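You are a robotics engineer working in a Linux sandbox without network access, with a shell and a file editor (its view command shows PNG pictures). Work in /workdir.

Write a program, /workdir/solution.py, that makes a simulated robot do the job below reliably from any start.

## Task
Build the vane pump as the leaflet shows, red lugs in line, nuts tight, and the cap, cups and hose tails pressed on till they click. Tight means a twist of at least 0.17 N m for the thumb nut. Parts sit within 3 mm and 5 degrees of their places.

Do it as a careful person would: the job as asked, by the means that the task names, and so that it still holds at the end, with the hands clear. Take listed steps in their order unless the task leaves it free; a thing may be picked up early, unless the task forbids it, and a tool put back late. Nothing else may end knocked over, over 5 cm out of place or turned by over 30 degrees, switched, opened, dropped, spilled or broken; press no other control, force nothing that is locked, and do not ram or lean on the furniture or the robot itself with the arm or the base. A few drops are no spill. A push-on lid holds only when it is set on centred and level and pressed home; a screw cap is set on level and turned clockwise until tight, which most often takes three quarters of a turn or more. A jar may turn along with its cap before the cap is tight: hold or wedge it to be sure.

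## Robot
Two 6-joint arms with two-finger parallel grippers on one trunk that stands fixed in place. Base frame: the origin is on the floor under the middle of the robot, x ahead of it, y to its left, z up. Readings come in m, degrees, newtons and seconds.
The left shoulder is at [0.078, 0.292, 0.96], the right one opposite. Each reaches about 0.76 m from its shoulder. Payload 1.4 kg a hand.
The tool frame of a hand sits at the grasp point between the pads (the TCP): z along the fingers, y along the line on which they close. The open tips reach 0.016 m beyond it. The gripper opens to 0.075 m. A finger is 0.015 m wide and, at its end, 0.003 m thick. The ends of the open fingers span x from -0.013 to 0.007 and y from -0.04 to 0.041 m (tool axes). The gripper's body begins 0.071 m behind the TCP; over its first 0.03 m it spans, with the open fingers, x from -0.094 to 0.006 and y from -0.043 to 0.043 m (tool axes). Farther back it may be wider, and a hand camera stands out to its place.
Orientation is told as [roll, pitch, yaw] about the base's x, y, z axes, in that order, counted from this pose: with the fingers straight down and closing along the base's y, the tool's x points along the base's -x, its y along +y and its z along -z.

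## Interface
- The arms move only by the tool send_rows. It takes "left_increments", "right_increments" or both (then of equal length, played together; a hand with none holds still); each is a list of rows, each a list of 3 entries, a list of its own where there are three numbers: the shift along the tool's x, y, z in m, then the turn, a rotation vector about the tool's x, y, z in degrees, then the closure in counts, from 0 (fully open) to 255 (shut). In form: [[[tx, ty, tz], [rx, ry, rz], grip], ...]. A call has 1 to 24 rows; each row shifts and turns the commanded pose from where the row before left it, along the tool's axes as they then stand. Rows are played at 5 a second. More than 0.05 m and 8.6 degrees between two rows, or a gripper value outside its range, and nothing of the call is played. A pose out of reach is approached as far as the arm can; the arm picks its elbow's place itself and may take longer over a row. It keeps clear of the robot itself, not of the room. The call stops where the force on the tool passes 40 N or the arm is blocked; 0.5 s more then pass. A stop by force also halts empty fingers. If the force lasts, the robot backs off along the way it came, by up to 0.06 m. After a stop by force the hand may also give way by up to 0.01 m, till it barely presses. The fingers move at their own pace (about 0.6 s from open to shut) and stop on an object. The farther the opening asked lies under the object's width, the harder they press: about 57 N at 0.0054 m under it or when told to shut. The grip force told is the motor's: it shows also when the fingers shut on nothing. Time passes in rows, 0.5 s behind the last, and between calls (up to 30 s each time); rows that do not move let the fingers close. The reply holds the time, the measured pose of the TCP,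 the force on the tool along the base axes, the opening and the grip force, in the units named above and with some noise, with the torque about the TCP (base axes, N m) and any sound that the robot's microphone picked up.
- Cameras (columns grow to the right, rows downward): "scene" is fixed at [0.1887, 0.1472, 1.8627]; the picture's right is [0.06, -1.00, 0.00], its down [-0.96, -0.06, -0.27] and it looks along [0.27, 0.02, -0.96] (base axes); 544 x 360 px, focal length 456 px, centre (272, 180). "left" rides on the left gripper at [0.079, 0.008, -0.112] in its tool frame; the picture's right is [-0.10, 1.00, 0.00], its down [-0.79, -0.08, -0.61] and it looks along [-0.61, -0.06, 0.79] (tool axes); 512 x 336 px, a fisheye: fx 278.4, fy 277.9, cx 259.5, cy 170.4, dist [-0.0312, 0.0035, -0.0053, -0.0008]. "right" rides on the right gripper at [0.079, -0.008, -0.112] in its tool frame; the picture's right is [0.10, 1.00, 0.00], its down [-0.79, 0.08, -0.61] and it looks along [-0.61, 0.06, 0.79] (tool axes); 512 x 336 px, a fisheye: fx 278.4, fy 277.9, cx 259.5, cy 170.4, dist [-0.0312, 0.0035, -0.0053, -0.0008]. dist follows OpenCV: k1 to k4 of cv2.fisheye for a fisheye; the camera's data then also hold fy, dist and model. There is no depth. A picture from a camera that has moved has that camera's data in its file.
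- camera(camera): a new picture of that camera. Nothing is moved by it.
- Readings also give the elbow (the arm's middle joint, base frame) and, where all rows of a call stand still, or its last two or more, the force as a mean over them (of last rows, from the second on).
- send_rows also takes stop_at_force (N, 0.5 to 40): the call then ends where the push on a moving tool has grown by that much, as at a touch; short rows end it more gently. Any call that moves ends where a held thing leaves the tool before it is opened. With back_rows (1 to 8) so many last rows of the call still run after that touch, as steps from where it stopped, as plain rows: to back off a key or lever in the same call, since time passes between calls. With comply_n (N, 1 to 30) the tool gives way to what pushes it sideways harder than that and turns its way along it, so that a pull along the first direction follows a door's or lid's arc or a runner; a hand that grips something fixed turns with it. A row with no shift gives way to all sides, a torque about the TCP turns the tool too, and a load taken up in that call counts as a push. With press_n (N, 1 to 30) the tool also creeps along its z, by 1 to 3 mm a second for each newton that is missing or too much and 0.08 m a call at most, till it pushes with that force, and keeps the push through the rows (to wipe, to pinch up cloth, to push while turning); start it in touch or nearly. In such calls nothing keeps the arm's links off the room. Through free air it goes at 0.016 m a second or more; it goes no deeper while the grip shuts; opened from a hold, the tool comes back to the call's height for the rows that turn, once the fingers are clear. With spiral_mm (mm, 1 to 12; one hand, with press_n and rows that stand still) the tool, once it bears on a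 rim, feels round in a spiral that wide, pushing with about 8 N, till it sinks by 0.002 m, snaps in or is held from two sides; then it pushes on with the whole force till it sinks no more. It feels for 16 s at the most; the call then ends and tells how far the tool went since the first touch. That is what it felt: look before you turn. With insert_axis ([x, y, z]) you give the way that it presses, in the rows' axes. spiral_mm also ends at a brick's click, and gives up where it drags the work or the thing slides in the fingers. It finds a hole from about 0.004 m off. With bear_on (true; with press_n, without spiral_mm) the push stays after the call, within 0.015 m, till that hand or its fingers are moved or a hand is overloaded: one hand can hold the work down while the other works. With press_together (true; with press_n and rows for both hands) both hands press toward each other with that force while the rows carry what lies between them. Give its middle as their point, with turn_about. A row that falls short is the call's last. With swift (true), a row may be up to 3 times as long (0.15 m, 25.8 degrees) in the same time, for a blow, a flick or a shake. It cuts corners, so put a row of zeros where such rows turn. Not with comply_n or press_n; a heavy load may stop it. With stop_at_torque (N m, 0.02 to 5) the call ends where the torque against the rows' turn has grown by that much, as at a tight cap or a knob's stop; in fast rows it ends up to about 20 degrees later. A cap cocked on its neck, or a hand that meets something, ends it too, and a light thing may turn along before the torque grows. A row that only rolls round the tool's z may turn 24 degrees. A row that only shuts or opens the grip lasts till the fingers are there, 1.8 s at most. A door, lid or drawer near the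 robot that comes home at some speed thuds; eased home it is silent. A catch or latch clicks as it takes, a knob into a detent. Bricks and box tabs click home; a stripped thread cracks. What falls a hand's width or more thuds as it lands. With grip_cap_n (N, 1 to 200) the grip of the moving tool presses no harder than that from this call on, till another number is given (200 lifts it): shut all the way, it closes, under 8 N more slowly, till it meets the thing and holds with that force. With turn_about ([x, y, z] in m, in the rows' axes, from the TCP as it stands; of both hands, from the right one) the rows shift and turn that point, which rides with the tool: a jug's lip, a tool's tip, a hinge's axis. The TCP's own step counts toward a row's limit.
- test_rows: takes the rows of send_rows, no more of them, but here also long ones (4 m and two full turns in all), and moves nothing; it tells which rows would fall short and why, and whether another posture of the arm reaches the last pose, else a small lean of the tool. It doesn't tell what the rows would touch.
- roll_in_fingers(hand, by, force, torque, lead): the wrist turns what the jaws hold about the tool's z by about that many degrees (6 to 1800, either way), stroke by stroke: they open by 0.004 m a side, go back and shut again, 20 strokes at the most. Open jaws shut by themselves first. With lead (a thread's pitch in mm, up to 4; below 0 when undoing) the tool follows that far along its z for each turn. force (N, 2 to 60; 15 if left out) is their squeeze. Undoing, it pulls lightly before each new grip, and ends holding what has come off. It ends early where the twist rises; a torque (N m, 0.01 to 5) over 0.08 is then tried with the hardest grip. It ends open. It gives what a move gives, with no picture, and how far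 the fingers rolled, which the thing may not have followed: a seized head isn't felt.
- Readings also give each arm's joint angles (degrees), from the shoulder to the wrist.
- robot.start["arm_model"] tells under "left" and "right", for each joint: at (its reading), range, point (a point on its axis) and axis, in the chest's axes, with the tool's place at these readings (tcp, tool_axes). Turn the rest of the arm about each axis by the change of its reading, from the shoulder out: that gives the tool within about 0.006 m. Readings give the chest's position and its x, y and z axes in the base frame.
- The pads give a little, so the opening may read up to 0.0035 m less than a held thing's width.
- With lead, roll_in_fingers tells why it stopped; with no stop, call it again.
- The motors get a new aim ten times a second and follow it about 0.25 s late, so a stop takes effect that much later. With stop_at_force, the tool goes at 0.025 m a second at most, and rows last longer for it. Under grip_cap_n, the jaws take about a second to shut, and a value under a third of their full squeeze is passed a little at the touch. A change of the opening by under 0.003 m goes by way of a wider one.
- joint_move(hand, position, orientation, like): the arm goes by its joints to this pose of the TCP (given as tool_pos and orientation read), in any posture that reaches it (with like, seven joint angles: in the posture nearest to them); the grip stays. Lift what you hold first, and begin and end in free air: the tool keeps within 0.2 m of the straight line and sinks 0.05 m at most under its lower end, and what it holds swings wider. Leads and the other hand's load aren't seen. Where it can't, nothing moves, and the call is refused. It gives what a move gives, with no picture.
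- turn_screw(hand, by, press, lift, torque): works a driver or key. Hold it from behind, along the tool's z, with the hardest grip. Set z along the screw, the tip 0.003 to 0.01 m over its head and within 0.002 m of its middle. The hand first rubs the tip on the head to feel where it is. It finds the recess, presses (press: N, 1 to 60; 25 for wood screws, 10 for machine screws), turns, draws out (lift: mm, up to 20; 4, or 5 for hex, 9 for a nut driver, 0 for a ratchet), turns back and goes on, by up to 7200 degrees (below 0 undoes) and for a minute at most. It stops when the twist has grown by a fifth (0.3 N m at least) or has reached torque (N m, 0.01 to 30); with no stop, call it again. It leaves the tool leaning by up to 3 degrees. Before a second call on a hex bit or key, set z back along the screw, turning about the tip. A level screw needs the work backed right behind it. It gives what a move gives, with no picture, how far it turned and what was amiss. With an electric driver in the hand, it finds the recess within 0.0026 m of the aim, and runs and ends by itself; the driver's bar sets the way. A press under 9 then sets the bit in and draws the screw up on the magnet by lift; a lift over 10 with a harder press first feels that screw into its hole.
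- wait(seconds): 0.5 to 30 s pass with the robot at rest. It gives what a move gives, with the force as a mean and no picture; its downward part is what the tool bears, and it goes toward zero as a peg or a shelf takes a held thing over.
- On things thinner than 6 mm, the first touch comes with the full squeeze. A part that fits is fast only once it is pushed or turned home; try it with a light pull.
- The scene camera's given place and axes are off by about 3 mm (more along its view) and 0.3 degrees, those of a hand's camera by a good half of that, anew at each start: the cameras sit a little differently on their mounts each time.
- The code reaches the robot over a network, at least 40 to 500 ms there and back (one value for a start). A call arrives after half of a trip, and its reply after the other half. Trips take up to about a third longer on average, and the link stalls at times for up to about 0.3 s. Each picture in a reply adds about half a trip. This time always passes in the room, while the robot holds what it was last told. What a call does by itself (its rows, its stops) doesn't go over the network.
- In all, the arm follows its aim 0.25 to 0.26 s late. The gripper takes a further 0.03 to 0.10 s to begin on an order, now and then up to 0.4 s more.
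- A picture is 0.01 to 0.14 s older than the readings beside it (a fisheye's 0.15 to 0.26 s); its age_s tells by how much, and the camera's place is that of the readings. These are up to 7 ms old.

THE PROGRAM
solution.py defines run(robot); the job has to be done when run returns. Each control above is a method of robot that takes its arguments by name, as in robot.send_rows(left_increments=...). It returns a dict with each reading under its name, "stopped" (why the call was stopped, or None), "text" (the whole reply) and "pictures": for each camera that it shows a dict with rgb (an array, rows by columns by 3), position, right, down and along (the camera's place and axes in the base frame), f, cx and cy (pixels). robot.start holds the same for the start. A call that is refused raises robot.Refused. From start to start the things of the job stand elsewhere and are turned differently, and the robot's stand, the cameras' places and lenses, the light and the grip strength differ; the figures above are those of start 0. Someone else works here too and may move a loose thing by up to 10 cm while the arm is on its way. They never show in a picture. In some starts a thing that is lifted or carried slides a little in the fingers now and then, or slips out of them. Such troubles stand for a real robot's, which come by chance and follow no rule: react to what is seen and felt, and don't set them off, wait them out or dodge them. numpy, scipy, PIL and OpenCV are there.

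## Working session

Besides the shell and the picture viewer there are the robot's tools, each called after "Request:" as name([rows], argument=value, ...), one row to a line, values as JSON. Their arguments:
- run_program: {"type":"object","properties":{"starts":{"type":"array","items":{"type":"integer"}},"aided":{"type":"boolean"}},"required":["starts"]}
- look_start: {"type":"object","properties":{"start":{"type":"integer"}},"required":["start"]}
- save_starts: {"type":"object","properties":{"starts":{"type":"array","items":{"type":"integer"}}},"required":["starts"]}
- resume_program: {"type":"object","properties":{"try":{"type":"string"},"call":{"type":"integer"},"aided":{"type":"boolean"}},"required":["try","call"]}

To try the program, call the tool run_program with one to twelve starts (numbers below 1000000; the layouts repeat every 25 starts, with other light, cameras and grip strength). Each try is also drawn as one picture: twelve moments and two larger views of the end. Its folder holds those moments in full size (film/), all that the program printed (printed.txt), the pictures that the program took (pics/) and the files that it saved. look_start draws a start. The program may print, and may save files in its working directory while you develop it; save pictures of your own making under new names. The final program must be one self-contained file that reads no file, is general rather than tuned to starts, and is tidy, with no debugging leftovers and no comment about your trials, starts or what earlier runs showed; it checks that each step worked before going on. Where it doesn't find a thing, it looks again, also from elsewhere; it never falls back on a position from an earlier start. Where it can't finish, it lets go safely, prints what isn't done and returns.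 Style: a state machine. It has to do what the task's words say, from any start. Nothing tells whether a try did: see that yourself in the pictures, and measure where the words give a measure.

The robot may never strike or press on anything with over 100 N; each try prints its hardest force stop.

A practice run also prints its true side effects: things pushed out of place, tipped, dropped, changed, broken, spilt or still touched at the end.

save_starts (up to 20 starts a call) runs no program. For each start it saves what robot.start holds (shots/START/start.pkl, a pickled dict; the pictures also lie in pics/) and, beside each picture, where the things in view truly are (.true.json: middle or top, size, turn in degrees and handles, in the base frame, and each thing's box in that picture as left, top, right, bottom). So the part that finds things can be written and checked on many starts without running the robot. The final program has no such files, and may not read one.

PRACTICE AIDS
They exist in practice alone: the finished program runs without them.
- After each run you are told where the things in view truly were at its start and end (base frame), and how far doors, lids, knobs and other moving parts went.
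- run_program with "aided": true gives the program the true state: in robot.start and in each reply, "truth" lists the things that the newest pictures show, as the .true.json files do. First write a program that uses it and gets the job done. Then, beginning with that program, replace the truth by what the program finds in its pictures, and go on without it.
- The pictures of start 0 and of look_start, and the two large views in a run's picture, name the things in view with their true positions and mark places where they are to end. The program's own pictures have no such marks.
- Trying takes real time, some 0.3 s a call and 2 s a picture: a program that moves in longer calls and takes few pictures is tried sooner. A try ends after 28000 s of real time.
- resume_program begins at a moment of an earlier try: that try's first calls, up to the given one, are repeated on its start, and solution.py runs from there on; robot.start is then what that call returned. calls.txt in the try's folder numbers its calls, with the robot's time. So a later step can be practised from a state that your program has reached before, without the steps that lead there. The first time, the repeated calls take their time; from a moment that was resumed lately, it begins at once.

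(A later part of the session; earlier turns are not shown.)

Request:
run_program(starts=[3,8,13,21], aided=true)

```text
start 3: the program ran to its end; ended at 1701 s after 881 calls; force stops 0; side effects: none; picture: runs/041_start3/film.png
truly, at the start (base frame, m): slotted rotor middle [0.571, -0.071, 0.755], turned -118.0 degrees; cylinder ring middle [0.461, 0.159, 0.755], turned -113.0 degrees; end plate middle [0.485, 0.337, 0.75], turned -75.0 degrees; carbon vane middle [0.319, 0.227, 0.763], turned -18.0 degrees; carbon vane middle [0.309, 0.196, 0.763], turned -18.0 degrees; carbon vane middle [0.299, 0.166, 0.763], turned -18.0 degrees; carbon vane middle [0.289, 0.136, 0.763], turned -18.0 degrees; dowel pin middle [0.431, -0.425, 0.754], turned -153.0 degrees; dowel pin middle [0.362, -0.064, 0.754], turned 48.0 degrees; ball bearing middle [0.292, 0.025, 0.744], turned 28.0 degrees; felt filter middle [0.325, -0.076, 0.753], turned -150.0 degrees; felt filter middle [0.567, -0.254, 0.753], turned 122.0 degrees; thumb nut middle [0.341, -0.156, 0.752], turned 29.0 degrees; thumb nut middle [0.378, -0.393, 0.769], turned 154.0 degrees; thumb nut middle [0.45, -0.216, 0.752], turned -42.0 degrees; blue hose tail middle [0.529, -0.354, 0.761], turned -152.0 degrees
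truly, at the end (base frame, m): cylinder ring middle [0.447, -0.054, 0.807], turned -90.0 degrees; end plate middle [0.447, -0.055, 0.832], turned -90.0 degrees; felt filter middle [0.465, 0.033, 0.785], turned -120.0 degrees; thumb nut middle [0.43, -0.091, 0.842], turned 22.0 degrees; thumb nut middle [0.492, -0.055, 0.842], turned 179.0 degrees; thumb nut middle [0.43, -0.019, 0.842], turned 1.0 degrees; blue hose tail middle [0.413, 0.033, 0.768], turned -79.0 degrees; red hose tail middle [0.413, -0.143, 0.768], turned -156.0 degrees; bearing cap middle [0.446, -0.055, 0.848], turned -41.0 degrees; filter cup middle [0.465, 0.033, 0.784], turned 148.0 degrees; filter cup middle [0.465, -0.143, 0.785], turned -141.0 degrees; parts board middle [0.362, -0.32, 0.753], turned -90.0 degrees; knurled nut middle [0.347, 0.445, 0.75], turned -90.0 degrees; knurled nut middle [0.412, 0.445, 0.75], turned -90.0 degrees; spacer collar middle [0.347, 0.51, 0.747], turned -44.0 degrees; vane rack middle [0.304, 0.182, 0.748], turned -109.0 degrees
fitted 20

start 8: the program ran to its end; ended at 1603 s after 737 calls; force stops 0; side effects: none; picture: runs/041_start8/film.png
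truly, at the start (base frame, m): slotted rotor middle [0.29, 0.149, 0.755], turned -122.0 degrees; cylinder ring middle [0.506, 0.204, 0.755], turned 42.0 degrees; end plate middle [0.534, 0.39, 0.75], turned 58.0 degrees; carbon vane middle [0.314, 0.379, 0.763], turned 19.0 degrees; carbon vane middle [0.324, 0.349, 0.763], turned 19.0 degrees; carbon vane middle [0.335, 0.319, 0.763], turned 19.0 degrees; carbon vane middle [0.346, 0.288, 0.763], turned 19.0 degrees; dowel pin middle [0.615, 0.005, 0.754], turned -174.0 degrees; dowel pin middle [0.669, -0.3, 0.754], turned -12.0 degrees; ball bearing middle [0.28, -0.211, 0.744], turned 62.0 degrees; felt filter middle [0.338, 0.023, 0.753], turned 67.0 degrees; felt filter middle [0.595, -0.118, 0.753], turned 33.0 degrees; thumb nut middle [0.545, 0.089, 0.752], turned -124.0 degrees; thumb nut middle [0.429, -0.227, 0.752], turned -114.0 degrees; thumb nut middle [0.548, -0.313, 0.752], turned 117.0 degrees; blue hose tail middle [0.599, -0.252, 0.761], turned 88.0 degrees
truly, at the end (base frame, m): cylinder ring middle [0.447, -0.005, 0.807], turned -90.0 degrees; end plate middle [0.447, -0.004, 0.832], turned -90.0 degrees; ball bearing middle [0.28, -0.211, 0.744], turned 62.0 degrees; felt filter middle [0.338, 0.023, 0.753], turned 67.0 degrees; felt filter middle [0.595, -0.118, 0.753], turned 33.0 degrees; thumb nut middle [0.44, -0.045, 0.841], turned -166.0 degrees; thumb nut middle [0.43, 0.031, 0.842], turned -76.0 degrees; thumb nut middle [0.492, -0.005, 0.842], turned 132.0 degrees; blue hose tail middle [0.599, -0.252, 0.761], turned 88.0 degrees; red hose tail middle [0.279, -0.109, 0.761], turned -148.0 degrees; bearing cap middle [0.555, -0.434, 0.757], turned 122.0 degrees; filter cup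 middle [0.484, -0.292, 0.76], turned 100.0 degrees; filter cup middle [0.527, -0.186, 0.76], turned 48.0 degrees; vane rack middle [0.329, 0.332, 0.748], turned -71.0 degrees; knurled nut middle [0.347, 0.495, 0.75], turned -90.0 degrees; parts board middle [0.367, -0.26, 0.753], turned -90.0 degrees
fitted 11

start 13: the program ran to its end; ended at 2009 s after 1018 calls; force stops 0; side effects: none; picture: runs/041_start13/film.png
truly, at the start (base frame, m): slotted rotor middle [0.302, 0.059, 0.755], turned 153.0 degrees; cylinder ring middle [0.475, 0.305, 0.755], turned -120.0 degrees; end plate middle [0.532, 0.451, 0.75], turned 94.0 degrees; carbon vane middle [0.271, 0.423, 0.763], turned -16.0 degrees; carbon vane middle [0.262, 0.392, 0.763], turned -16.0 degrees; carbon vane middle [0.254, 0.361, 0.763], turned -16.0 degrees; carbon vane middle [0.245, 0.33, 0.763], turned -16.0 degrees; dowel pin middle [0.341, -0.284, 0.754], turned -24.0 degrees; dowel pin middle [0.518, -0.151, 0.754], turned -95.0 degrees; ball bearing middle [0.238, -0.048, 0.744], turned -126.0 degrees; felt filter middle [0.576, 0.011, 0.753], turned 91.0 degrees; felt filter middle [0.549, -0.074, 0.753], turned 180.0 degrees; thumb nut middle [0.325, 0.134, 0.752], turned 124.0 degrees; thumb nut middle [0.614, -0.249, 0.752], turned -164.0 degrees; thumb nut middle [0.331, -0.062, 0.769], turned 94.0 degrees; blue hose tail middle [0.231, -0.122, 0.761], turned 19.0 degrees
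truly, at the end (base frame, m): cylinder ring middle [0.447, 0.095, 0.807], turned -90.0 degrees; end plate middle [0.448, 0.095, 0.832], turned -90.0 degrees; thumb nut middle [0.492, 0.095, 0.842], turned 113.0 degrees; thumb nut middle [0.43, 0.059, 0.842], turned -131.0 degrees; thumb nut middle [0.43, 0.131, 0.842], turned 117.0 degrees; blue hose tail middle [0.413, 0.183, 0.768], turned -106.0 degrees; red hose tail middle [0.413, 0.007, 0.768], turned 152.0 degrees; bearing cap middle [0.447, 0.095, 0.848], turned -25.0 degrees; filter cup middle [0.465, 0.007, 0.786], turned 65.0 degrees; filter cup middle [0.465, 0.183, 0.785], turned -36.0 degrees; vane rack middle [0.258, 0.377, 0.748], turned -106.0 degrees; parts board middle [0.372, -0.15, 0.753], turned -87.0 degrees; guide roller middle [0.482, 0.595, 0.76], turned -90.0 degrees; vane pump base middle [0.447, 0.095, 0.794], turned -90.0 degrees; guide roller middle [0.542, 0.595, 0.76], turned -90.0 degrees
fitted 20

start 21: the program ran to its end; ended at 1930 s after 993 calls; force stops 0; side effects: none; picture: runs/041_start21/film.png
truly, at the start (base frame, m): slotted rotor middle [0.302, -0.022, 0.755], turned -81.0 degrees; cylinder ring middle [0.504, 0.246, 0.755], turned 70.0 degrees; end plate middle [0.471, 0.421, 0.75], turned 111.0 degrees; carbon vane middle [0.306, 0.421, 0.763], turned -2.0 degrees; carbon vane middle [0.305, 0.389, 0.763], turned -2.0 degrees; carbon vane middle [0.303, 0.357, 0.763], turned -2.0 degrees; carbon vane middle [0.302, 0.325, 0.763], turned -2.0 degrees; ball bearing middle [0.25, -0.294, 0.744], turned 21.0 degrees; felt filter middle [0.251, -0.128, 0.753], turned 59.0 degrees; felt filter middle [0.309, -0.38, 0.753], turned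 -70.0 degrees; thumb nut middle [0.262, -0.209, 0.752], turned 109.0 degrees; thumb nut middle [0.596, -0.365, 0.752], turned 136.0 degrees; thumb nut middle [0.611, -0.287, 0.752], turned -83.0 degrees; blue hose tail middle [0.594, 0.037, 0.761], turned 133.0 degrees; red hose tail middle [0.481, -0.206, 0.761], turned 29.0 degrees; bearing cap middle [0.298, 0.094, 0.757], turned -43.0 degrees
truly, at the end (base frame, m): cylinder ring middle [0.447, 0.045, 0.807], turned -90.0 degrees; end plate middle [0.447, 0.045, 0.832], turned -90.0 degrees; felt filter middle [0.464, 0.134, 0.785], turned 119.0 degrees; felt filter middle [0.465, -0.043, 0.785], turned -27.0 degrees; thumb nut middle [0.43, 0.009, 0.842], turned 82.0 degrees; thumb nut middle [0.43, 0.081, 0.842], turned 167.0 degrees; thumb nut middle [0.492, 0.045, 0.842], turned -69.0 degrees; blue hose tail middle [0.594, 0.037, 0.761], turned 133.0 degrees; red hose tail middle [0.481, -0.206, 0.761], turned 29.0 degrees; bearing cap middle [0.446, 0.045, 0.848], turned -29.0 degrees; filter cup middle [0.557, -0.117, 0.76], turned 8.0 degrees; filter cup middle [0.436, -0.403, 0.76], turned -31.0 degrees; vane rack middle [0.304, 0.373, 0.748], turned -92.0 degrees; knurled nut middle [0.347, 0.545, 0.75], turned -90.0 degrees; parts board middle [0.367, -0.21, 0.753], turned -90.0 degrees; knurled nut middle [0.412, 0.545, 0.75], turned -90.0 degrees
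fitted 16
```

```bash
cd /workdir; for s in 3 8 13 21; do echo == $s; grep -E "^##|check h|>>|!!|interr|SEARCH|real|Not done" runs/041_start$s/log.txt | sed -e 's/\[[^]]*\] at/at/' | cut -c1-150 | awk '/^##/{printf "\n%s %s %s %s |",$2,$3,$4,$5; next} {printf " %s",$0}' | sed 's/  */ /g' | cut -c1-260; echo; done
```

```text
== 3

0 dowel pin right | check h -0.8 score 0.62 fast None TRUTH [-1.1 -0.7 0.6] foot 40 tilt 0 yaw -106.0
1 dowel pin right | check h -1.0 score 0.51 fast None TRUTH [-1.1 -0.8 0.6] foot 40 tilt 0 yaw 78.0
2 slotted rotor right | check h 0.0 score 0.56 fast None TRUTH [-0.8 -0.7 0.8] foot 52 tilt 0 yaw -90.0
3 cylinder ring left | check h -0.2 score 0.76 fast None TRUTH [-3.3 0.3 0.8] foot 52 tilt 0 yaw -90.0
4 carbon vane left | check h 18.5 score 0.40 fast None TRUTH [ 1.4 -0.7 1.3] foot 52 tilt 0 yaw -1.0
5 carbon vane left | check h 0.6 score 0.59 fast None TRUTH [-1.8 1.5 1.3] foot 52 tilt 0 yaw -90.0
6 carbon vane right | check h -0.4 score 0.60 fast None TRUTH [-1. -0.7 1.3] foot 52 tilt 0 yaw -179.0
7 carbon vane left |
7 carbon vane left | check h 5.2 score 0.23 fast None TRUTH [-0.8 0.1 1.3] foot 52 tilt 0 yaw -88.0
8 end plate left | check h -0.2 score 0.66 fast None TRUTH [-4.3 -0.7 0.9] foot 82 tilt 0 yaw -90.0
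9 thumb nut right | !! ['time: 663.9', "right joints allow a turn about the tool's z of: [50.0, -190.0]", 'stopped in row 19 (right hand): the held thing left the tool !! ['time: 674.8', "right joints allow a turn about the tool's z of: [110.0, -130.0]", 'stop
10 thumb nut right | !! ['time: 1000.8', "right joints allow a turn about the tool's z of: [80.0, -150.0]", 'stopped in row 13 (right hand): the held thing left the too !! ['time: 1010.3', "right joints allow a turn about the tool's z of: [90.0, -150.0]", 'sto
11 thumb nut right | !! ['time: 1304.9', "right joints allow a turn about the tool's z of: [120.0, -110.0]", 'stopped in row 12 (right hand): the held thing left the to check h -0.3 score 0.51 fast True TRUTH [-0.6 -0.8 0.8] foot 90 tilt 0 yaw 22.0
12 ball bearing right | check h 4.0 score 0.52 fast None TRUTH [-0.8 -0.7 4.8] foot 97 tilt 0 yaw -3.0
13 bearing cap right | >> heard: snap check h -1.5 score 0.54 fast True 
14 felt filter left | check h 1.6 score 0.74 fast None TRUTH [-0.9 -0.7 2.5] foot 32 tilt 0 yaw -120.0
15 felt filter right | check h 1.4 score 0.75 fast None TRUTH [-0.8 -0.7 2.5] foot 32 tilt 0 yaw 138.0
16 filter cup right | >> heard: snap >> heard: pop check h -2.0 score 0.11 fast True 
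17 filter cup right | >> heard: snap check h -2.2 score 0.73 fast True 
18 blue hose tail | >> heard: snap check h 1.1 score 0.45 fast True TRUTH [-0.9 -0.7 1.1] foot 6 tilt 0 yaw -79.0
19 red hose tail | >> heard: snap check h 0.4 score 0.40 fast True TRUTH [-0.8 -0.7 1.1] foot 6 tilt 0 yaw -156.0 real 2145

== 8

0 dowel pin left | check h -0.1 score 0.25 fast None TRUTH [-0.1 1.5 0.6] foot 40 tilt 0 yaw 140.0
1 dowel pin right | check h -1.0 score 0.53 fast None TRUTH [-0.2 1.4 0.6] foot 40 tilt 0 yaw 63.0
2 slotted rotor left | # SEARCH t 191.1 call 84 cpu 38
2 slotted rotor left | check h -0.0 score 0.54 fast None TRUTH [0.1 1.5 0.8] foot 52 tilt 0 yaw -90.0
3 cylinder ring left | check h -0.2 score 0.73 fast None TRUTH [-2.4 2.5 0.8] foot 52 tilt 0 yaw -90.0
4 carbon vane left | check h 27.6 score 0.30 fast None TRUTH [0.3 2.4 1.3] foot 52 tilt 0 yaw 0.0
5 carbon vane left | check h 0.5 score 0.56 fast None TRUTH [-0.8 3.7 1.3] foot 52 tilt 0 yaw -90.0
6 carbon vane left | check h -0.2 score 0.41 fast None TRUTH [-1.1 2.5 1.3] foot 52 tilt 0 yaw -2.0
7 carbon vane left | check h -0.7 score 0.34 fast None TRUTH [-0.9 -0.7 1.3] foot 52 tilt 0 yaw -90.0
8 end plate left | check h -0.3 score 0.62 fast None TRUTH [-3.4 2.5 0.9] foot 82 tilt 0 yaw -90.0
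9 thumb nut left |
9 thumb nut left | !! ['time: 776.5', "left joints allow a turn about the tool's z of: [180.0, -60.0]", 'stopped in row 4 (left hand): the held thing left the tool; t SCREW was interrupted: the nut is not between the fingers # SEARCH t 786.6 call 384 cpu 75
9 thumb nut right | check h -0.2 score 0.66 fast True TRUTH [0.1 1.4 0.8] foot 90 tilt 0 yaw 132.0
10 thumb nut right | !! ['time: 1348.1', "right joints allow a turn about the tool's z of: [120.0, -120.0]", 'stopped in row 10 (right hand): the held thing left the to check h -0.5 score 0.69 fast True TRUTH [0.4 1.6 0.8] foot 90 tilt 0 yaw -76.0 # SEARCH t 1

== 13

0 dowel pin right | check h 12.0 score 0.72 fast None TRUTH [-1.2 1.9 0.6] foot 40 tilt 0 yaw -49.0
1 dowel pin right | check h -0.4 score 0.49 fast None TRUTH [0.1 1.8 0.6] foot 40 tilt 0 yaw 51.0
2 slotted rotor left | check h -0.1 score 0.57 fast None TRUTH [-0.8 1.7 0.8] foot 52 tilt 0 yaw 179.0
3 cylinder ring left | check h -0.3 score 0.79 fast None TRUTH [-4.3 0.8 0.8] foot 52 tilt 0 yaw -90.0
4 carbon vane left | check h 32.3 score 0.35 fast None TRUTH [-0.6 1.8 1.3] foot 52 tilt 0 yaw 0.0
5 carbon vane left | check h 0.2 score 0.52 fast None TRUTH [-1.9 4.9 1.3] foot 52 tilt 0 yaw -87.0
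6 carbon vane left |
6 carbon vane left | check h -0.6 score 0.67 fast None TRUTH [-2. 1.7 1.3] foot 52 tilt 0 yaw 0.0
7 carbon vane left | check h 10.0 score 0.52 fast None TRUTH [-1.7 0.5 1.3] foot 52 tilt 0 yaw -90.0
8 end plate left | check h -0.3 score 0.67 fast None TRUTH [-4.3 1.8 0.9] foot 82 tilt 0 yaw -90.0
9 thumb nut left | check h -0.7 score 0.61 fast True TRUTH [-0.8 1.9 0.8] foot 90 tilt 0 yaw 112.0
10 thumb nut left | check h -0.2 score 0.59 fast True TRUTH [-0.7 1.7 0.8] foot 90 tilt 0 yaw 117.0
11 thumb nut right |
11 thumb nut right | check h -0.4 score 0.61 fast True TRUTH [-0.4 1.6 0.8] foot 90 tilt 0 yaw -132.0
12 ball bearing left | !! ['time: 1299.1', "left joints allow a turn about the tool's z of: [30.0, -130.0]", 'stops so far: 1', "stopped in row 16 (left hand): the arm wa APPROACH was interrupted: stopped in row 16 (left hand): the arm was blocked (arm near th
12 ball bearing left | check h 6.5 score 0.39 fast None TRUTH [-0.8 1.7 7.8] foot 97 tilt 7 yaw -82.0
13 bearing cap left | >> heard: snap check h -1.3 score 0.53 fast True TRUTH [-0.8 1.7 1.3] foot 90 tilt 0 yaw -25.0
14 felt filter left | check h 1.2 score 0.71 fast None TRUTH [-1.2 1.8 2.5] foot 32 tilt 0 yaw 75.0
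15 felt filter right | check h 1.3 score 0.76 fast None TRUTH [-0.4 1.8 2.5] foot 32 tilt 0 yaw 176.0
16 filter cup left | >> heard: snap check h -2.0 score 0.69 fast True TRUTH [-1.2 1.8 1.1] foot 24 tilt 0 yaw -36.0
17 filter cup right |
17 filter cup right | check h -1.2 score 0.05 fast False TRUTH [-0.4 1.8 2.1] foot 25 tilt 0 yaw 65.0
18 blue hose tail |
18 blue hose tail | # SEARCH t 1804.8 call 903 cpu 90
18 blue hose tail |
18 blue hose tail | >> heard: snap check h 0.4 score 0.47 fast True TRUTH [-1.2 1.6 1.1] foot 6 tilt 0 yaw -106.0
19 red hose tail | >> heard: snap check h 0.0 score 0.39 fast True TRUTH [-0.4 1.6 1.1] foot 6 tilt 0 yaw 152.0 real 2487

== 21

0 dowel pin right | check h -0.7 score 0.60 fast None TRUTH [-0.6 0.4 0.6] foot 40 tilt 0 yaw -24.0
1 dowel pin right | check h -1.1 score 0.65 fast None TRUTH [-0.8 0.3 0.6] foot 40 tilt 0 yaw -100.0
2 slotted rotor left | check h 0.1 score 0.52 fast None TRUTH [-0.5 0.4 0.8] foot 52 tilt 0 yaw -90.0
3 cylinder ring left | check h 0.3 score 0.79 fast None TRUTH [-4. 0.4 0.8] foot 52 tilt 0 yaw -90.0
4 carbon vane left | check h 21.7 score 0.32 fast None TRUTH [-1.3 0.4 1.3] foot 52 tilt 0 yaw 0.0
5 carbon vane left | check h -0.7 score 0.64 fast None TRUTH [-1.4 1.6 1.3] foot 52 tilt 0 yaw -89.0
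6 carbon vane left | check h -0.7 score 0.57 fast None TRUTH [-1.7 1.5 1.3] foot 52 tilt 0 yaw 0.0
7 carbon vane left | check h 0.2 score 0.55 fast None TRUTH [-0.5 1.2 1.3] foot 52 tilt 0 yaw -91.0
8 end plate left | # SEARCH t 383.0 call 214 cpu 45
8 end plate left | check h -0.2 score 0.64 fast None TRUTH [-4. 0.4 0.9] foot 82 tilt 0 yaw -90.0
9 thumb nut right | check h 0.2 score 0.59 fast True TRUTH [-0.5 0.3 0.8] foot 90 tilt 0 yaw -69.0
10 thumb nut right | check h 0.2 score 0.70 fast True TRUTH [-0.1 0.5 0.8] foot 90 tilt 0 yaw 167.0
11 thumb nut right | check h 0.1 score 0.56 fast True TRUTH [-0.3 0.4 0.8] foot 90 tilt 0 yaw 82.0
12 ball bearing right | check h 7.1 score 0.49 fast None TRUTH [-0.5 0.4 7.8] foot 97 tilt 8 yaw 5.0
13 bearing cap left | >> heard: snap check h -1.4 score 0.58 fast True TRUTH [-1.5 0.4 1.3] foot 90 tilt 0 yaw -29.0
14 felt filter left | check h 0.8 score 0.73 fast None TRUTH [-1.3 0.4 2.5] foot 32 tilt 0 yaw 119.0
15 felt filter right |
15 felt filter right |
15 felt filter right | check h 1.0 score 0.75 fast None TRUTH [-0.7 0.4 2.5] foot 32 tilt 0 yaw -27.0
16 filter cup left | # SEARCH t 1714.9 call 879 cpu 86
16 filter cup left | # SEARCH t 1764.0 call 907 cpu 94
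16 filter cup left | # SEARCH t 1817.5 call 935 cpu 106
16 filter cup left | # SEARCH t 1869.7 call 963 cpu 116
16 filter cup left | # SEARCH t 1923.9 call 991 cpu 129 Not done: filter cup, filter cup, blue hose tail, red hose tail real 2295
```

View /workdir/runs/041_start3/film.png

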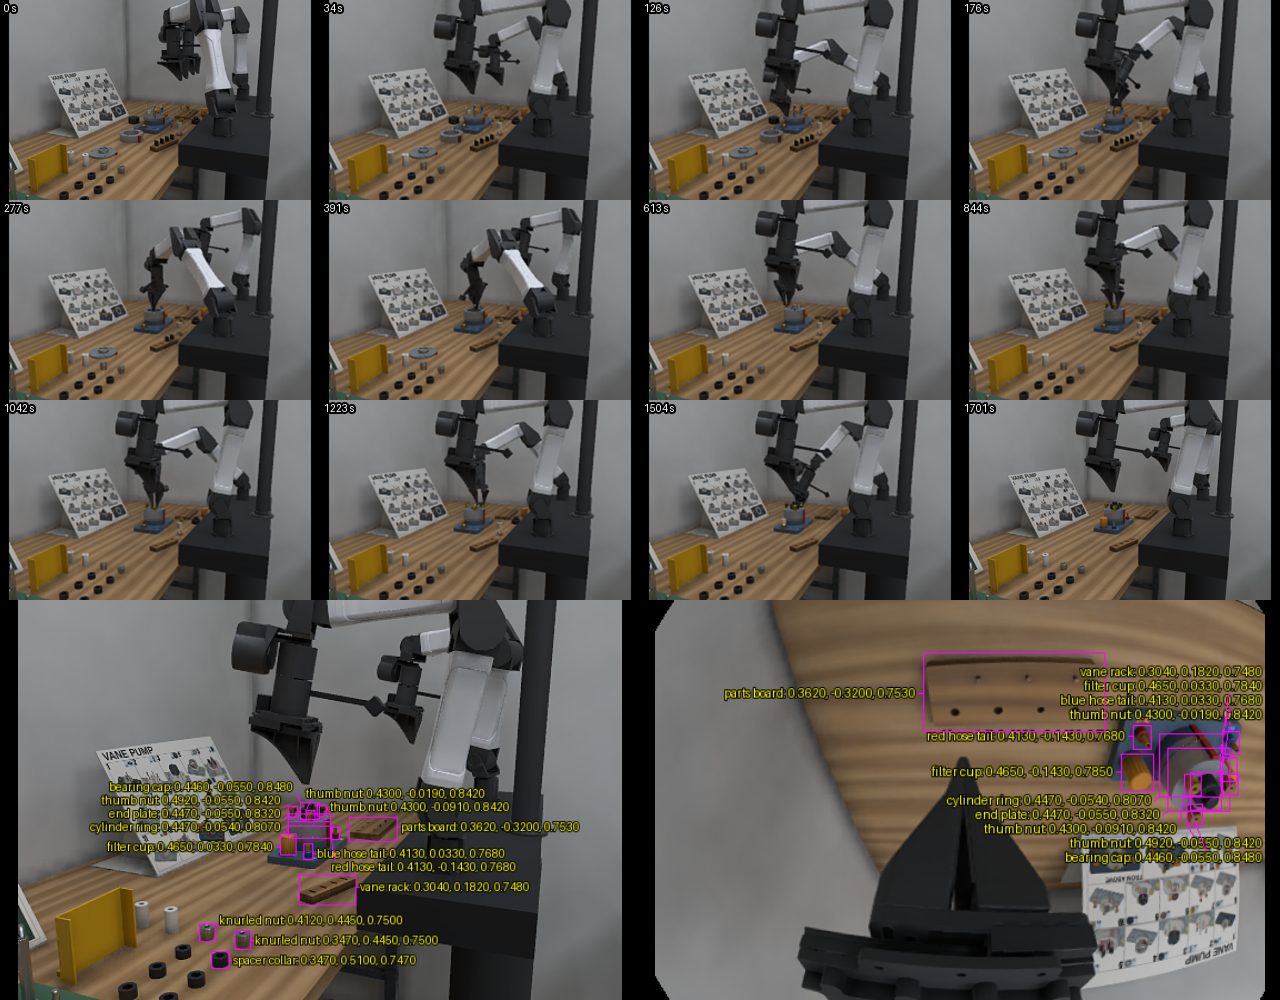

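```bash
cd /workdir && awk '/^## 9 /,/^## 10 /' runs/041_start3/log.txt | grep -v -E "shot|settle" | cut -c1-190 | sed "s/\['time.*stopped/stopped/"; awk '/^## 9 /,/^# SEARCH/' runs/041_start8/log.txt | grep -v -E "shot|settle" | cut -c1-190 | sed "s/\['time.*stopped/stopped/" | head -64 | tail -50
```

```text
## 9 thumb nut right [0.3 0.  0.2 0. ] [-16.  22. 128.  10.  90.  -3.] at [ 378.9 -393.4  768.1] rest 0
# APPROACH t 428.1 call 246 cpu 49
   hover 0.80 0.87/95 [-0.   3.4  2.1 -3.1] miss [-0.4 -0.6  0.4]
# GRASP t 435.9 call 249 cpu 49
   at 0.80/96 [-0.  -0.2  0.2  2. ]
   closed 20.7 33.2 [ 0.3 -1.4 -2.7]
   held ['0.82/63', '0.78/63', '0.21/65', '0.23/69'] [-0.  -0.6  0.   0.4  0.3 -0.5]
# CARRY t 444.2 call 256 cpu 49
   goal lift 3.7 True [0.4 0.4]
# INSERT t 448.2 call 257 cpu 49
   held ['0.77/63', '0.71/64', '0.11/67', '0.09/71'] [ 0.1  0.7 -0.  -0.  -0.1 -0.2]
   pump 0.72/352 [ 0.  -0.1 -0.2 -1.6  0.  -0.4]
   way ['0.2@0', '0.5@-45', '0.6@45'] [ 29.  46.  62.  53.  85. -16.]
   try (0, 0) [ 4.5 -1.  -1.7] [-4.1  0.4 -3.9] [-2.2  0.3 -4.9  0.5 -0.1  0. ]
   started [ -2.3   0.9  -4.7   0.  -59.5   0.1]
   pull [-0.8 -0.1  1.2] [-4.3 -4.5 -5.4]
# SCREW t 458.6 call 263 cpu 50
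   spanner 1.2 lean 20 100..-40
   stroke 100..-40 [ 0.  -1.  -0.4] [ 1.4 -0.9 -0.1] [ 0.8  0.5 -0.8] lag 0.2 tq 0.05 (0.03) [-4.3 -2.3  0.3] w 20.7 29 turned 0
   stroke 100..-40 [ 2.  -1.   1.7] [ 1.6 -1.   1.6] [ 1.3 -0.5  1.1] lag 0.2 tq 0.04 (0.04) [-0.1 -0.2  1.4] w 20.7 29 turned 140
   stroke 100..-40 [ 2.1 -2.1  1.8] [ 1.9 -1.7  2. ] [0.9 0.8 1.8] lag 0.5 tq 0.06 (0.07) [3.6 2.  5. ] w 20.7 30 turned 280
   stroke 100..-40 [ 2.3 -1.6  1.2] [ 1.8 -1.3  1.5] [0.8 0.3 0.8] lag 0.4 tq 0.01 (-0.02) [-7.  -5.7 -0.3] w 20.7 29 turned 420
   stroke 100..-40 [ 3.3 -1.8  1.7] [ 1.9 -2.   2. ] [0.4 0.6 1.3] lag 0.3 tq 0.04 (0.02) [-4.3 -3.6  0.3] w 20.7 30 turned 560
   stroke 100..-40 [ 2.8 -3.4  1.4] [ 1.8 -3.   1.3] [-0.4  1.2  0.7] lag 0.1 tq 0.07 (0.05) [-4.2 -2.2  0.5] w 21.1 30 turned 700
   stroke 100..-40 [ 4.2 -2.8  2.6] [ 2.2 -3.   2.4] [0.6 0.1 2.2] lag 0.1 tq 0.02 (0.01) [-2.4 -1.6  0.3] w 21.1 29 turned 840
   stroke 100..-40 [ 3.6 -2.9  1.6] [ 2.4 -2.8  1.6] [0.2 0.8 1.1] lag 0.5 tq 0.01 (-0.01) [-4.1 -2.1  0.5] w 21.1 29 turned 980
   stroke 100..-40 [ 4.5 -3.4  1.7] [ 2.2 -3.7  1.4] [0.1 0.7 0.7] lag 0.6 tq 0.03 (0.01) [-5.  -2.3  0.5] w 21.1 30 turned 1120
   stroke 100..-40 [ 6.  -3.   2.8] [ 2.5 -4.   2.3] [-0.   0.6  1.9] lag 0.6 tq 0.06 (0.05) [-3.8 -1.2  0.8] w 21.1 29 turned 1260
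   stroke 100..-40 [ 5.9 -2.3  2. ] [ 2.5 -4.4  1.1] [-0.6  1.   0.7] lag 0.7 tq 0.08 (0.06) [-3.7 -2.8  0.6] w 21.1 29 turned 1400
   stroke 100..-40 [ 6.3 -3.8  2.9] [ 2.8 -4.4  2.1] [-0.5  1.2  1.4] lag 0.5 tq 0.04 (0.01) [-5.7 -3.1  1.2] w 21.1 29 turned 1540
   stroke 100..-40 [ 6.5 -3.9  2.7] [ 2.7 -4.5  1.8] [-0.   0.7  1.7] lag 0.2 tq 0.02 (0.01) [-3.2 -1.5 -0.3] w 21.1 28 turned 1680
   stroke 100..-40 [ 6.2 -2.6  1.5] [ 2.9 -3.9  1.5] [0.6 0.2 1.2] lag 0.3 tq 0.04 (0.04) [-1.8  0.   0.5] w 21.1 28 turned 1820
   stroke 100..-40 [ 6.1 -2.4  3.2] [ 2.7 -3.4  2.6] [ 0.6 -0.1  2.2] lag 0.2 tq 0.07 (0.06) [-3.8 -1.5  1.5] w 20.7 29 turned 1960
   !! stopped in row 19 (right hand): the held thing left the tool; the commanded pose is now the measured
   stroke 100..-40 [ 6.1 -2.3  3.2] [ 2.9 -3.6  3.1] [16.6 -9.7  3.3] lag 2.2 tq 0.06 (0.02) [2.  2.  0.9] w 0.0 39 turned 2100
   !! stopped in row 12 (right hand): the held thing left the tool; the commanded pose is now the measure
   stroke 100..-40 [-0.8  1.2  3.1] [0.9 1.6 3.1] [19.6  4.6  8.2] lag 58.6 tq -0.07 (-0.07) [1.2 0.5 0.5] w 0.0 39 turned 2240
   stroke 100..-40 [-2.2 -3.5 -0. ] [ 0.9 -1.8  0.1] [0.5 0.3 0.2] lag 1.5 tq 0.35 (0.34) [-2.4 -3.   0.1] w 20.7 28 turned 2380
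   stroke 45..15 [-4.9 -2.5 -2.6] [-3.1 -3.7 -2.6] [-7.8 -2.  -2.7] lag 1.6 tq 0.20 (0.19) [-0.4 -1.1  1.2] w 20.7 46 turned 2520
   stroke 45..15 [-4.8 -2.1 -2.2] [-3.  -3.4 -2. ] [-7.9 -2.2 -2.1] lag 1.8 tq 0.21 (0.19) [-3.5 -2.9  0.9] w 20.7 45 turned 2550
   stroke 45..15 [-4.  -2.  -0.1] [-1.9 -3.8 -0. ] [-1.3 -0.2 -0.2] lag 1.9 tq 0.28 (0.28) [-2.1 -1.   0.1] w 20.7 45 turned 2580
# CHECK t 710.9 call 372 cpu 51
   pump 0.80/390 [ 0.  -0.5  0.  -1.9  1.   0.2]
   heights 0.3:0.59 1.1:0.56 1.7:0.52 7.7:0.10 9.3:0.09
   check h 0.3 score 0.59 fast True TRUTH [-0.8 -0.7  0.8] foot 90 tilt 0 yaw 178.0
# CHOOSE t 710.9 call 373 cpu 52
## 10 thumb nut right [0.3 0.  0.3 0. ] [12. 42. 97. 31. 90. -4.] at [ 451.6 -214.7  750.8] rest 0
# INSERT t 574.0 call 280 cpu 71
   held ['0.83/92', '0.78/91', '0.33/106', '0.31/106'] [-0.   0.1  0.   0.1 -0.  -0.1]
   pump 0.73/496 [-0.2 -0.2 -0.1 -0.5  0.5  0.7]
   way ['0.3@0', '0.5@-45', '0.8@45'] [ 36.  59.  36.  69. 100.  34.]
   try (0, 0) [10.   1.1 -8.6] [  3.2   0.6 -12. ] [  5.2   2.  -12.6  -1.5  -0.2   0.1]
   started [  5.8   0.9 -13.   -0.2 -59.6  -0.1]
   pull [-7.9  0.8 16. ] [ 0.   0.  -1.9]
   try (-2, 0) [ 12.6  -0.7 -10.2] [  2.8   1.4 -10.1] [  5.6   0.9 -12.7  -1.6   0.2   0.1]
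   started [  5.4   1.4 -12.8  -0.2 -59.8  -0. ]
   pull [-11.6   0.3  19. ] [ 3.2 -1.4 -0.4]
   try (0, 2.5) [ 10.6   3.5 -12.1] [-3.5  4.5 -9.3] [  2.3   6.5 -13.   -0.9  -0.2   0.1]
   started [  2.9   6.7 -12.9  -0.1 -59.8   0.2]
   pull [-8.7  3.  13.8] [-2.6  1.8 -2.2]
   try (0, -2.5) [ 11.4  -0.5 -12.2] [  2.5  -1.  -10.6] [  4.7  -0.3 -12.7  -1.4  -0.1   0.2]
   started [  5.1   0.6 -12.8  -0.2 -59.5   0. ]
   pull [-7.1  0.3 13.7] [ 2.1 -1.8 -1. ]
# CARRY t 622.4 call 302 cpu 71
   goal lift 0.0 True [0.9 0.9]
# INSERT t 625.9 call 303 cpu 71
   held ['0.77/95', '0.69/96', '0.26/109', '0.27/107'] [ 0.1  5.5 -0.1 -0.5 -0.1 -0.1]
   pump 0.73/386 [-0.1 -0.1 -0.2 -1.3  0.  -0.4]
   way ['0.5@0', '0.7@-45', '0.9@-90'] [ 36.  58.  36.  69. 100.  34.]
   try (0, 0) [ 3.4  2.2 -1.7] [ -9.2  10.6 -10.4] [ -9.2  10.6 -10.4   8.3  -0.7   1.7]
   try (-2, 0) [ 5.4  1.6 -2.6] [-1.5  3.4 -1.4] [-2.7  2.1 -2.1  0.5  0.  -0.2]
   started [ -1.6   1.7  -2.2  -0.4 -59.3  -0.3]
   pull [-10.8  -9.8  11.5] [ 3.2 -2.3  0.2]
   try (0, 2.5) [  6.1   9.6 -11. ] [-10.9  10.8  -9.5] [-10.9  10.8  -9.5   8.6  -0.7   1.4]
   try (0, -2.5) [ 3.  -1.5 -2. ] [-4.8  0.6 -1.1] [-3.1 -0.6 -2.1  0.6 -0.1 -0. ]
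   started [ -1.7   0.5  -2.2  -0.5 -59.3   0.5]
   pull [-10.1  -8.9  17.1] [ 1.2 -1.  -1.8]
# CARRY t 658.9 call 319 cpu 72
   goal lift 0.0 True [0.4 0.4]
# INSERT t 662.4 call 320 cpu 72
   held ['0.83/95', '0.80/95', '0.25/112', '0.23/112'] [ 0.   1.4 -0.  -0.3  0.  -0. ]
   pump 0.70/385 [-0.1 -0.1 -0.2 -1.1  0.5  0.1]
   way ['0.6@0', '0.7@-45', '0.9@-90'] [ 38.  50.  52.  56. 104.  34.]
   try (0, 0) [11.   2.2 -9.9] [  3.7   2.3 -11.2] [  5.4   2.8 -12.   -1.5  -0.1   0.4]
   started [  6.1   2.9 -12.6  -0.1 -59.3  -0.2]
   pull [-11.3   4.7  11.5] [ 2.3 -0.4 -2.4]
   try (-2, 0) [ 11.1   3.2 -10.9] [ 1.9  3.8 -9.9] [  4.7   4.  -12.2  -1.3   0.1   0.5]
   started [  4.3   5.2 -12.2  -0.2 -59.5  -0.1]
   pull [-13.1   2.5  18.3] [-2.1  1.4 -1.3]
   try (0, 2.5) [  9.7   4.8 -11.3] [-5.8  5.9 -7.5] [  2.2   7.5 -12.3  -0.9  -0.1   0.3]
   try (0, -2.5) [ 3.5  0.5 -2.8] [-7.5  0.5 -1.1] [-6.3  0.7 -2.4  1.2 -0.   0.2]
   started [ -3.1   4.   -2.9  -0.5 -59.8   0.3]
   pull [-13.3   1.5  18.1] [ 0.8 -0.3 -0.8]
# CARRY t 704.5 call 340 cpu 72
   goal lift 0.0 False [ 4.7 99.4]
# SET_DOWN t 709.3 call 341 cpu 73
   held ['0.80/95', '0.80/96', '0.21/114', '0.19/112'] [ 0.1  0.4 -0.  -0.1  0.   0.2]
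```

```bash
cd /workdir && grep -E "things" runs/041_start*/log.txt; awk '/^## 16 /,0' runs/041_start21/log.txt | grep -v settle | cut -c1-170 | head -14; echo; awk '/^## 16 /,/^## 17/' runs/041_start3/log.txt | grep -v -E "settle|shot" | cut -c1-170 | tail -22; echo;  awk '/^## 17 /,/^## 19/' runs/041_start13/log.txt | grep -v -E "settle" | cut -c1-170 | grep -A60 "INSERT" | head -64
```

```text
runs/041_start13/log.txt:pump [451.3  93.2  -0.3] 20 things
runs/041_start21/log.txt:pump [451.   44.6   0.1] 20 things
runs/041_start3/log.txt:pump [451.3 -54.3  -0. ] 20 things
runs/041_start8/log.txt:pump [450.4  -6.5   0.1] 20 things
## 16 filter cup left [3.8 2.1 1.6 0. ] [ 43.  74.  42.  23. 109.  21.] at [ 558.2 -113.6  757.9] rest 0
# APPROACH t 1704.7 call 875 cpu 86
   hover 0.19 0.63/164 [-0.   0.9 -3.1 -2.3] miss [-4.1 -5.8  4.2]
     shot 95 hover
# SEARCH t 1714.9 call 879 cpu 86
# CHOOSE t 1749.7 call 904 cpu 94
## 16 filter cup left [4.  2.2 1.8 0. ] [ 44.  73.  46.  18. 110.  21.] at [ 557.8 -119.   757.3] rest 0
# APPROACH t 1749.7 call 904 cpu 94
   hover 0.13 0.61/165 [ 0.  -0.1  0.9 -0.8] miss [-4.2 -1.   0.3]
     shot 96 hover
# SEARCH t 1764.0 call 907 cpu 94
# CHOOSE t 1799.2 call 932 cpu 106
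## 16 filter cup left [4.  2.2 1.8 0. ] [ 44.  73.  46.  18. 110.  21.] at [ 558.1 -118.8  757.3] rest 0
# APPROACH t 1799.2 call 932 cpu 106

   closed 33.9 31.4 [-1.   1.4 -2.2]
   held ['0.90/91', '0.90/91', '0.69/93', '0.21/109'] [ 0.  -1.6 -0.   0.4  0.3 -0.9]
# CARRY t 1553.5 call 792 cpu 67
   goal lift 0.0 True [0.8 0.8]
# INSERT t 1557.6 call 793 cpu 67
   held ['0.83/91', '0.70/92', '0.35/87', '0.26/101'] [ 0.2 -0.1 -0.1 -0.1 -0.1  0.1]
   pump 0.58/400 [ 0.4 -0.   0.2 -0.9 -0.7 -0.1]
   way ['0.1@0', '0.5@-45', '0.9@-90'] [ 40.  56.  49.  57.  83. -21.]
   try (0, 0) [ 4.4 -3.7 -2.1] [-5.4 -2.6 -7.7] [  0.9  -2.2 -11.6  -0.2   0.2   0.2]
   sink [ 1.8 -3.5  4.9 -0.2  0.2  0.2] h 6.4 [-3.4 -4.   2.2]
   >> heard: snap
   try (0, 0) [-0.4 -2.  -2.2] [-4.3 -1.8 -1.8] [-2.5 -1.2 -9.2  0.6  0.3  0.1]
# PRESS t 1571.5 call 801 cpu 67
# RELEASE t 1572.5 call 802 cpu 67
   release h -1.2
   >> heard: pop
# CHECK t 1576.7 call 805 cpu 67
   pump 0.54/362 [ 0.   0.4 -0.2 -0.7  0.6  0. ]
   heights -2.0:0.11 2.8:0.04 4.1:0.03 6.7:0.02 9.5:0.01 12.4:0.01 15.1:0.01 17.5:0.01 19.8:0.00 23.0:0.01 25.2:0.00 28.3:0.00 29.3:0.00 32.3:0.00 34.9:0.00
   check h -2.0 score 0.11 fast True 
# CHOOSE t 1576.7 call 806 cpu 68
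## 17 filter cup right [1.2 0.2 1.  0. ] [-18.  11. 146.  17.  97.  40.] at [ 273.  -360.2  757.4] rest 0

# INSERT t 1657.1 call 822 cpu 85
   held ['0.72/96', '0.64/97', '0.20/105', '0.20/111'] [ 0.   0.1 -0.   0.3 -0.  -0.6]
   pump 0.75/633 [-0.2 -0.   0.1 -1.6  1.4  0.5]
     shot 95 over
   way ['0.3@0', '0.6@-45', '0.8@45'] [ 36.  56.  51.  61.  76. -48.]
   try (0, 0) [  1.7  -2.2 -11.3] [ -6.6  -0.5 -10.3] [  2.2  -0.6 -16.   -1.4   0.1   0.2]
   sink [ 2.5 -1.6  4.4 -0.7  0.2  0.3] h 5.9 [-3.6 -2.8  2.4]
   try (0, 0) [-1.1 -1.8 -4.2] [-2.4 -1.2 -4.8] [-0.5 -0.8 -4.7 -0.3  2.7 -0.1]
   sink [-0.  -1.5 -0.1 -0.1  1.  -0.8] h 1.4 [-3.9 -5.8  7.4]
# PRESS t 1673.8 call 831 cpu 86
   press 8 [ 0.1 -1.4 -1.5 -0.3  0.6 -1.2] h 0.0 [ 3.8 -1.3  8.4] False
   press 12 [ 0.9 -1.3 -3.4 -0.7  0.8 -1.7] h -1.9 [ 4.7 -2.  11.4] False
   press 16 [ 1.3 -1.4 -4.8 -0.8  0.7 -1.6] h -3.3 [ 1.9 -3.3 16.6] False
   press 20 [ 1.6 -1.1 -5.7 -0.6  0.5 -1.6] h -4.2 [ 0.4 -3.  19.1] False
   press 24 [ 4.1 -1.  -7.8 -0.8  0.3 -1.7] h -6.3 [ 1.9 -3.1 23.1] False
# RELEASE t 1684.8 call 837 cpu 86
   release h -0.6
# CHECK t 1689.2 call 840 cpu 86
   pump 0.75/564 [-0.   0.   0.2 -1.7  1.7  1.3]
   heights -1.2:0.05 2.9:0.02 3.5:0.03 7.4:0.00 9.9:0.00 11.8:0.00 13.5:0.00 17.2:0.00 19.8:0.00 22.1:0.00 24.3:0.00 27.6:0.00 30.0:0.00 31.9:0.00 33.7:0.00
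     shot 96 check
   check h -1.2 score 0.05 fast False TRUTH [-0.4  1.8  2.1] foot 25 tilt 0 yaw 65.0
# CHOOSE t 1689.2 call 841 cpu 86
## 18 blue hose tail left [1.5 0.6 0.9 0. ] [ 68.  43.  92.  23.  82. -22.] at [ 231.3 -122.9  761.6] rest 0
# APPROACH t 1689.2 call 841 cpu 86
   hover 0.49 0.65/139 [-0.  -1.1 -1.2 -1.8] miss [-0.6  0.1  2.9]
     shot 97 hover
# GRASP t 1698.3 call 844 cpu 87
   at 0.60/144 [-0.  -0.9 -0.5  0.3]
     shot 98 at
   closed 18.6 32.1 [0.3 2.5 0.2]
   held ['0.56/97', '0.52/100', '0.20/108', '0.21/106'] [ 0.1 -0.1 -0.   0.3 -0.2 -0.6]
     shot 99 held
# CARRY t 1707.3 call 851 cpu 87
   goal lift 0.0 True [0.7 0.7]
# INSERT t 1712.9 call 852 cpu 87
   held ['0.60/97', '0.49/100', '0.20/107', '0.21/108'] [-0.   0.   0.   0.1 -0.  -0.1]
   pump 0.74/675 [-0.1  0.2 -0.2 -0.7  0.3  0.8]
     shot 100 over
   way ['0.3@0', '0.5@45', '0.7@-45'] [ 17.  23. 117.  21.  81. -28.]
   try (0, 0) [-1.2 -0.6 -2. ] [ 7.1 -0.4 -1.7] [10.6  0.3 -2.3 -1.7 -0.2  0.5]
   try (-2, 0) [-4.5 -1.6 -2. ] [ 0.1  0.4 -2.2] [ 7.8  0.6 -0.6 -1.3 -0.2  0.3]
   try (0, 2.5) [-1.1  1.6 -2.7] [ 7.6  1.8 -1.6] [11.9  0.7 -1.8 -2.   0.1 -0. ]
   try (0, -2.5) [-3.2 -5.2 -1.8] [10.3 -3.6 -1.8] [ 9.9 -3.2 -2.4 -1.7  0.2  0.1]
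# CARRY t 1738.6 call 866 cpu 87
   goal lift 0.0 True [0.7 0.7]
# INSERT t 1741.0 call 867 cpu 87
   held ['0.62/98', '0.48/100', '0.21/109', '0.21/109'] [-0.1 -0.1  0.   0.  -0.1 -0. ]
   pump 0.75/656 [-0.   0.1 -0.2 -1.4 -0.8  0.6]
     shot 101 over
   way ['0.3@0', '0.5@45', '0.7@-45'] [ 17.  23. 117.  20.  80. -28.]
   try (0, 0) [-6.4 -0.7  3.4] [10.8 -7.7 -1.3] [10.8 -7.7 -1.3  6.1 -0.1 -1. ]
   try (-2, 0) [-8.  -1.3  3.9] [12.  -7.8 -1.4] [12.  -7.8 -1.4  5.7 -0.5 -1.2]
   try (0, 2.5) [-4.8  0.5  4.3] [12.6 -5.8 -1.3] [12.6 -5.8 -1.3  5.5  0.  -1.4]
   try (0, -2.5) [ -0.  -10.   -1.2] [ 4.1 -8.2 -1.8] [ 2.9 -9.6 -2.3 -0.7 -0.2 -0.6]
# CARRY t 1762.1 call 878 cpu 88
   goal lift 0.0 True [0.7 0.7]
# INSERT t 1764.4 call 879 cpu 88
   held ['0.63/98', '0.50/100', '0.24/109', '0.23/107'] [-0.   0.1  0.   0.1 -0.  -0.1]
   pump 0.75/665 [-0.   0.2 -0.3 -1.4 -1.1  0.7]
     shot 102 over
   way ['0.3@0', '0.5@45', '0.7@-45'] [ 17.  24. 117.  20.  80. -28.]
   try (0, 0) [-1.3 -0.6 -2.3] [ 5.9 -0.3 -1.4] [12.3  0.2 -1.5 -2.4 -0.3  0.7]
   try (-2, 0) [-5.4 -1.7 -2. ] [-0.2  0.4 -3.4] [ 7.8 -0.1 -0.2 -1.1 -0.6  0.3]
```

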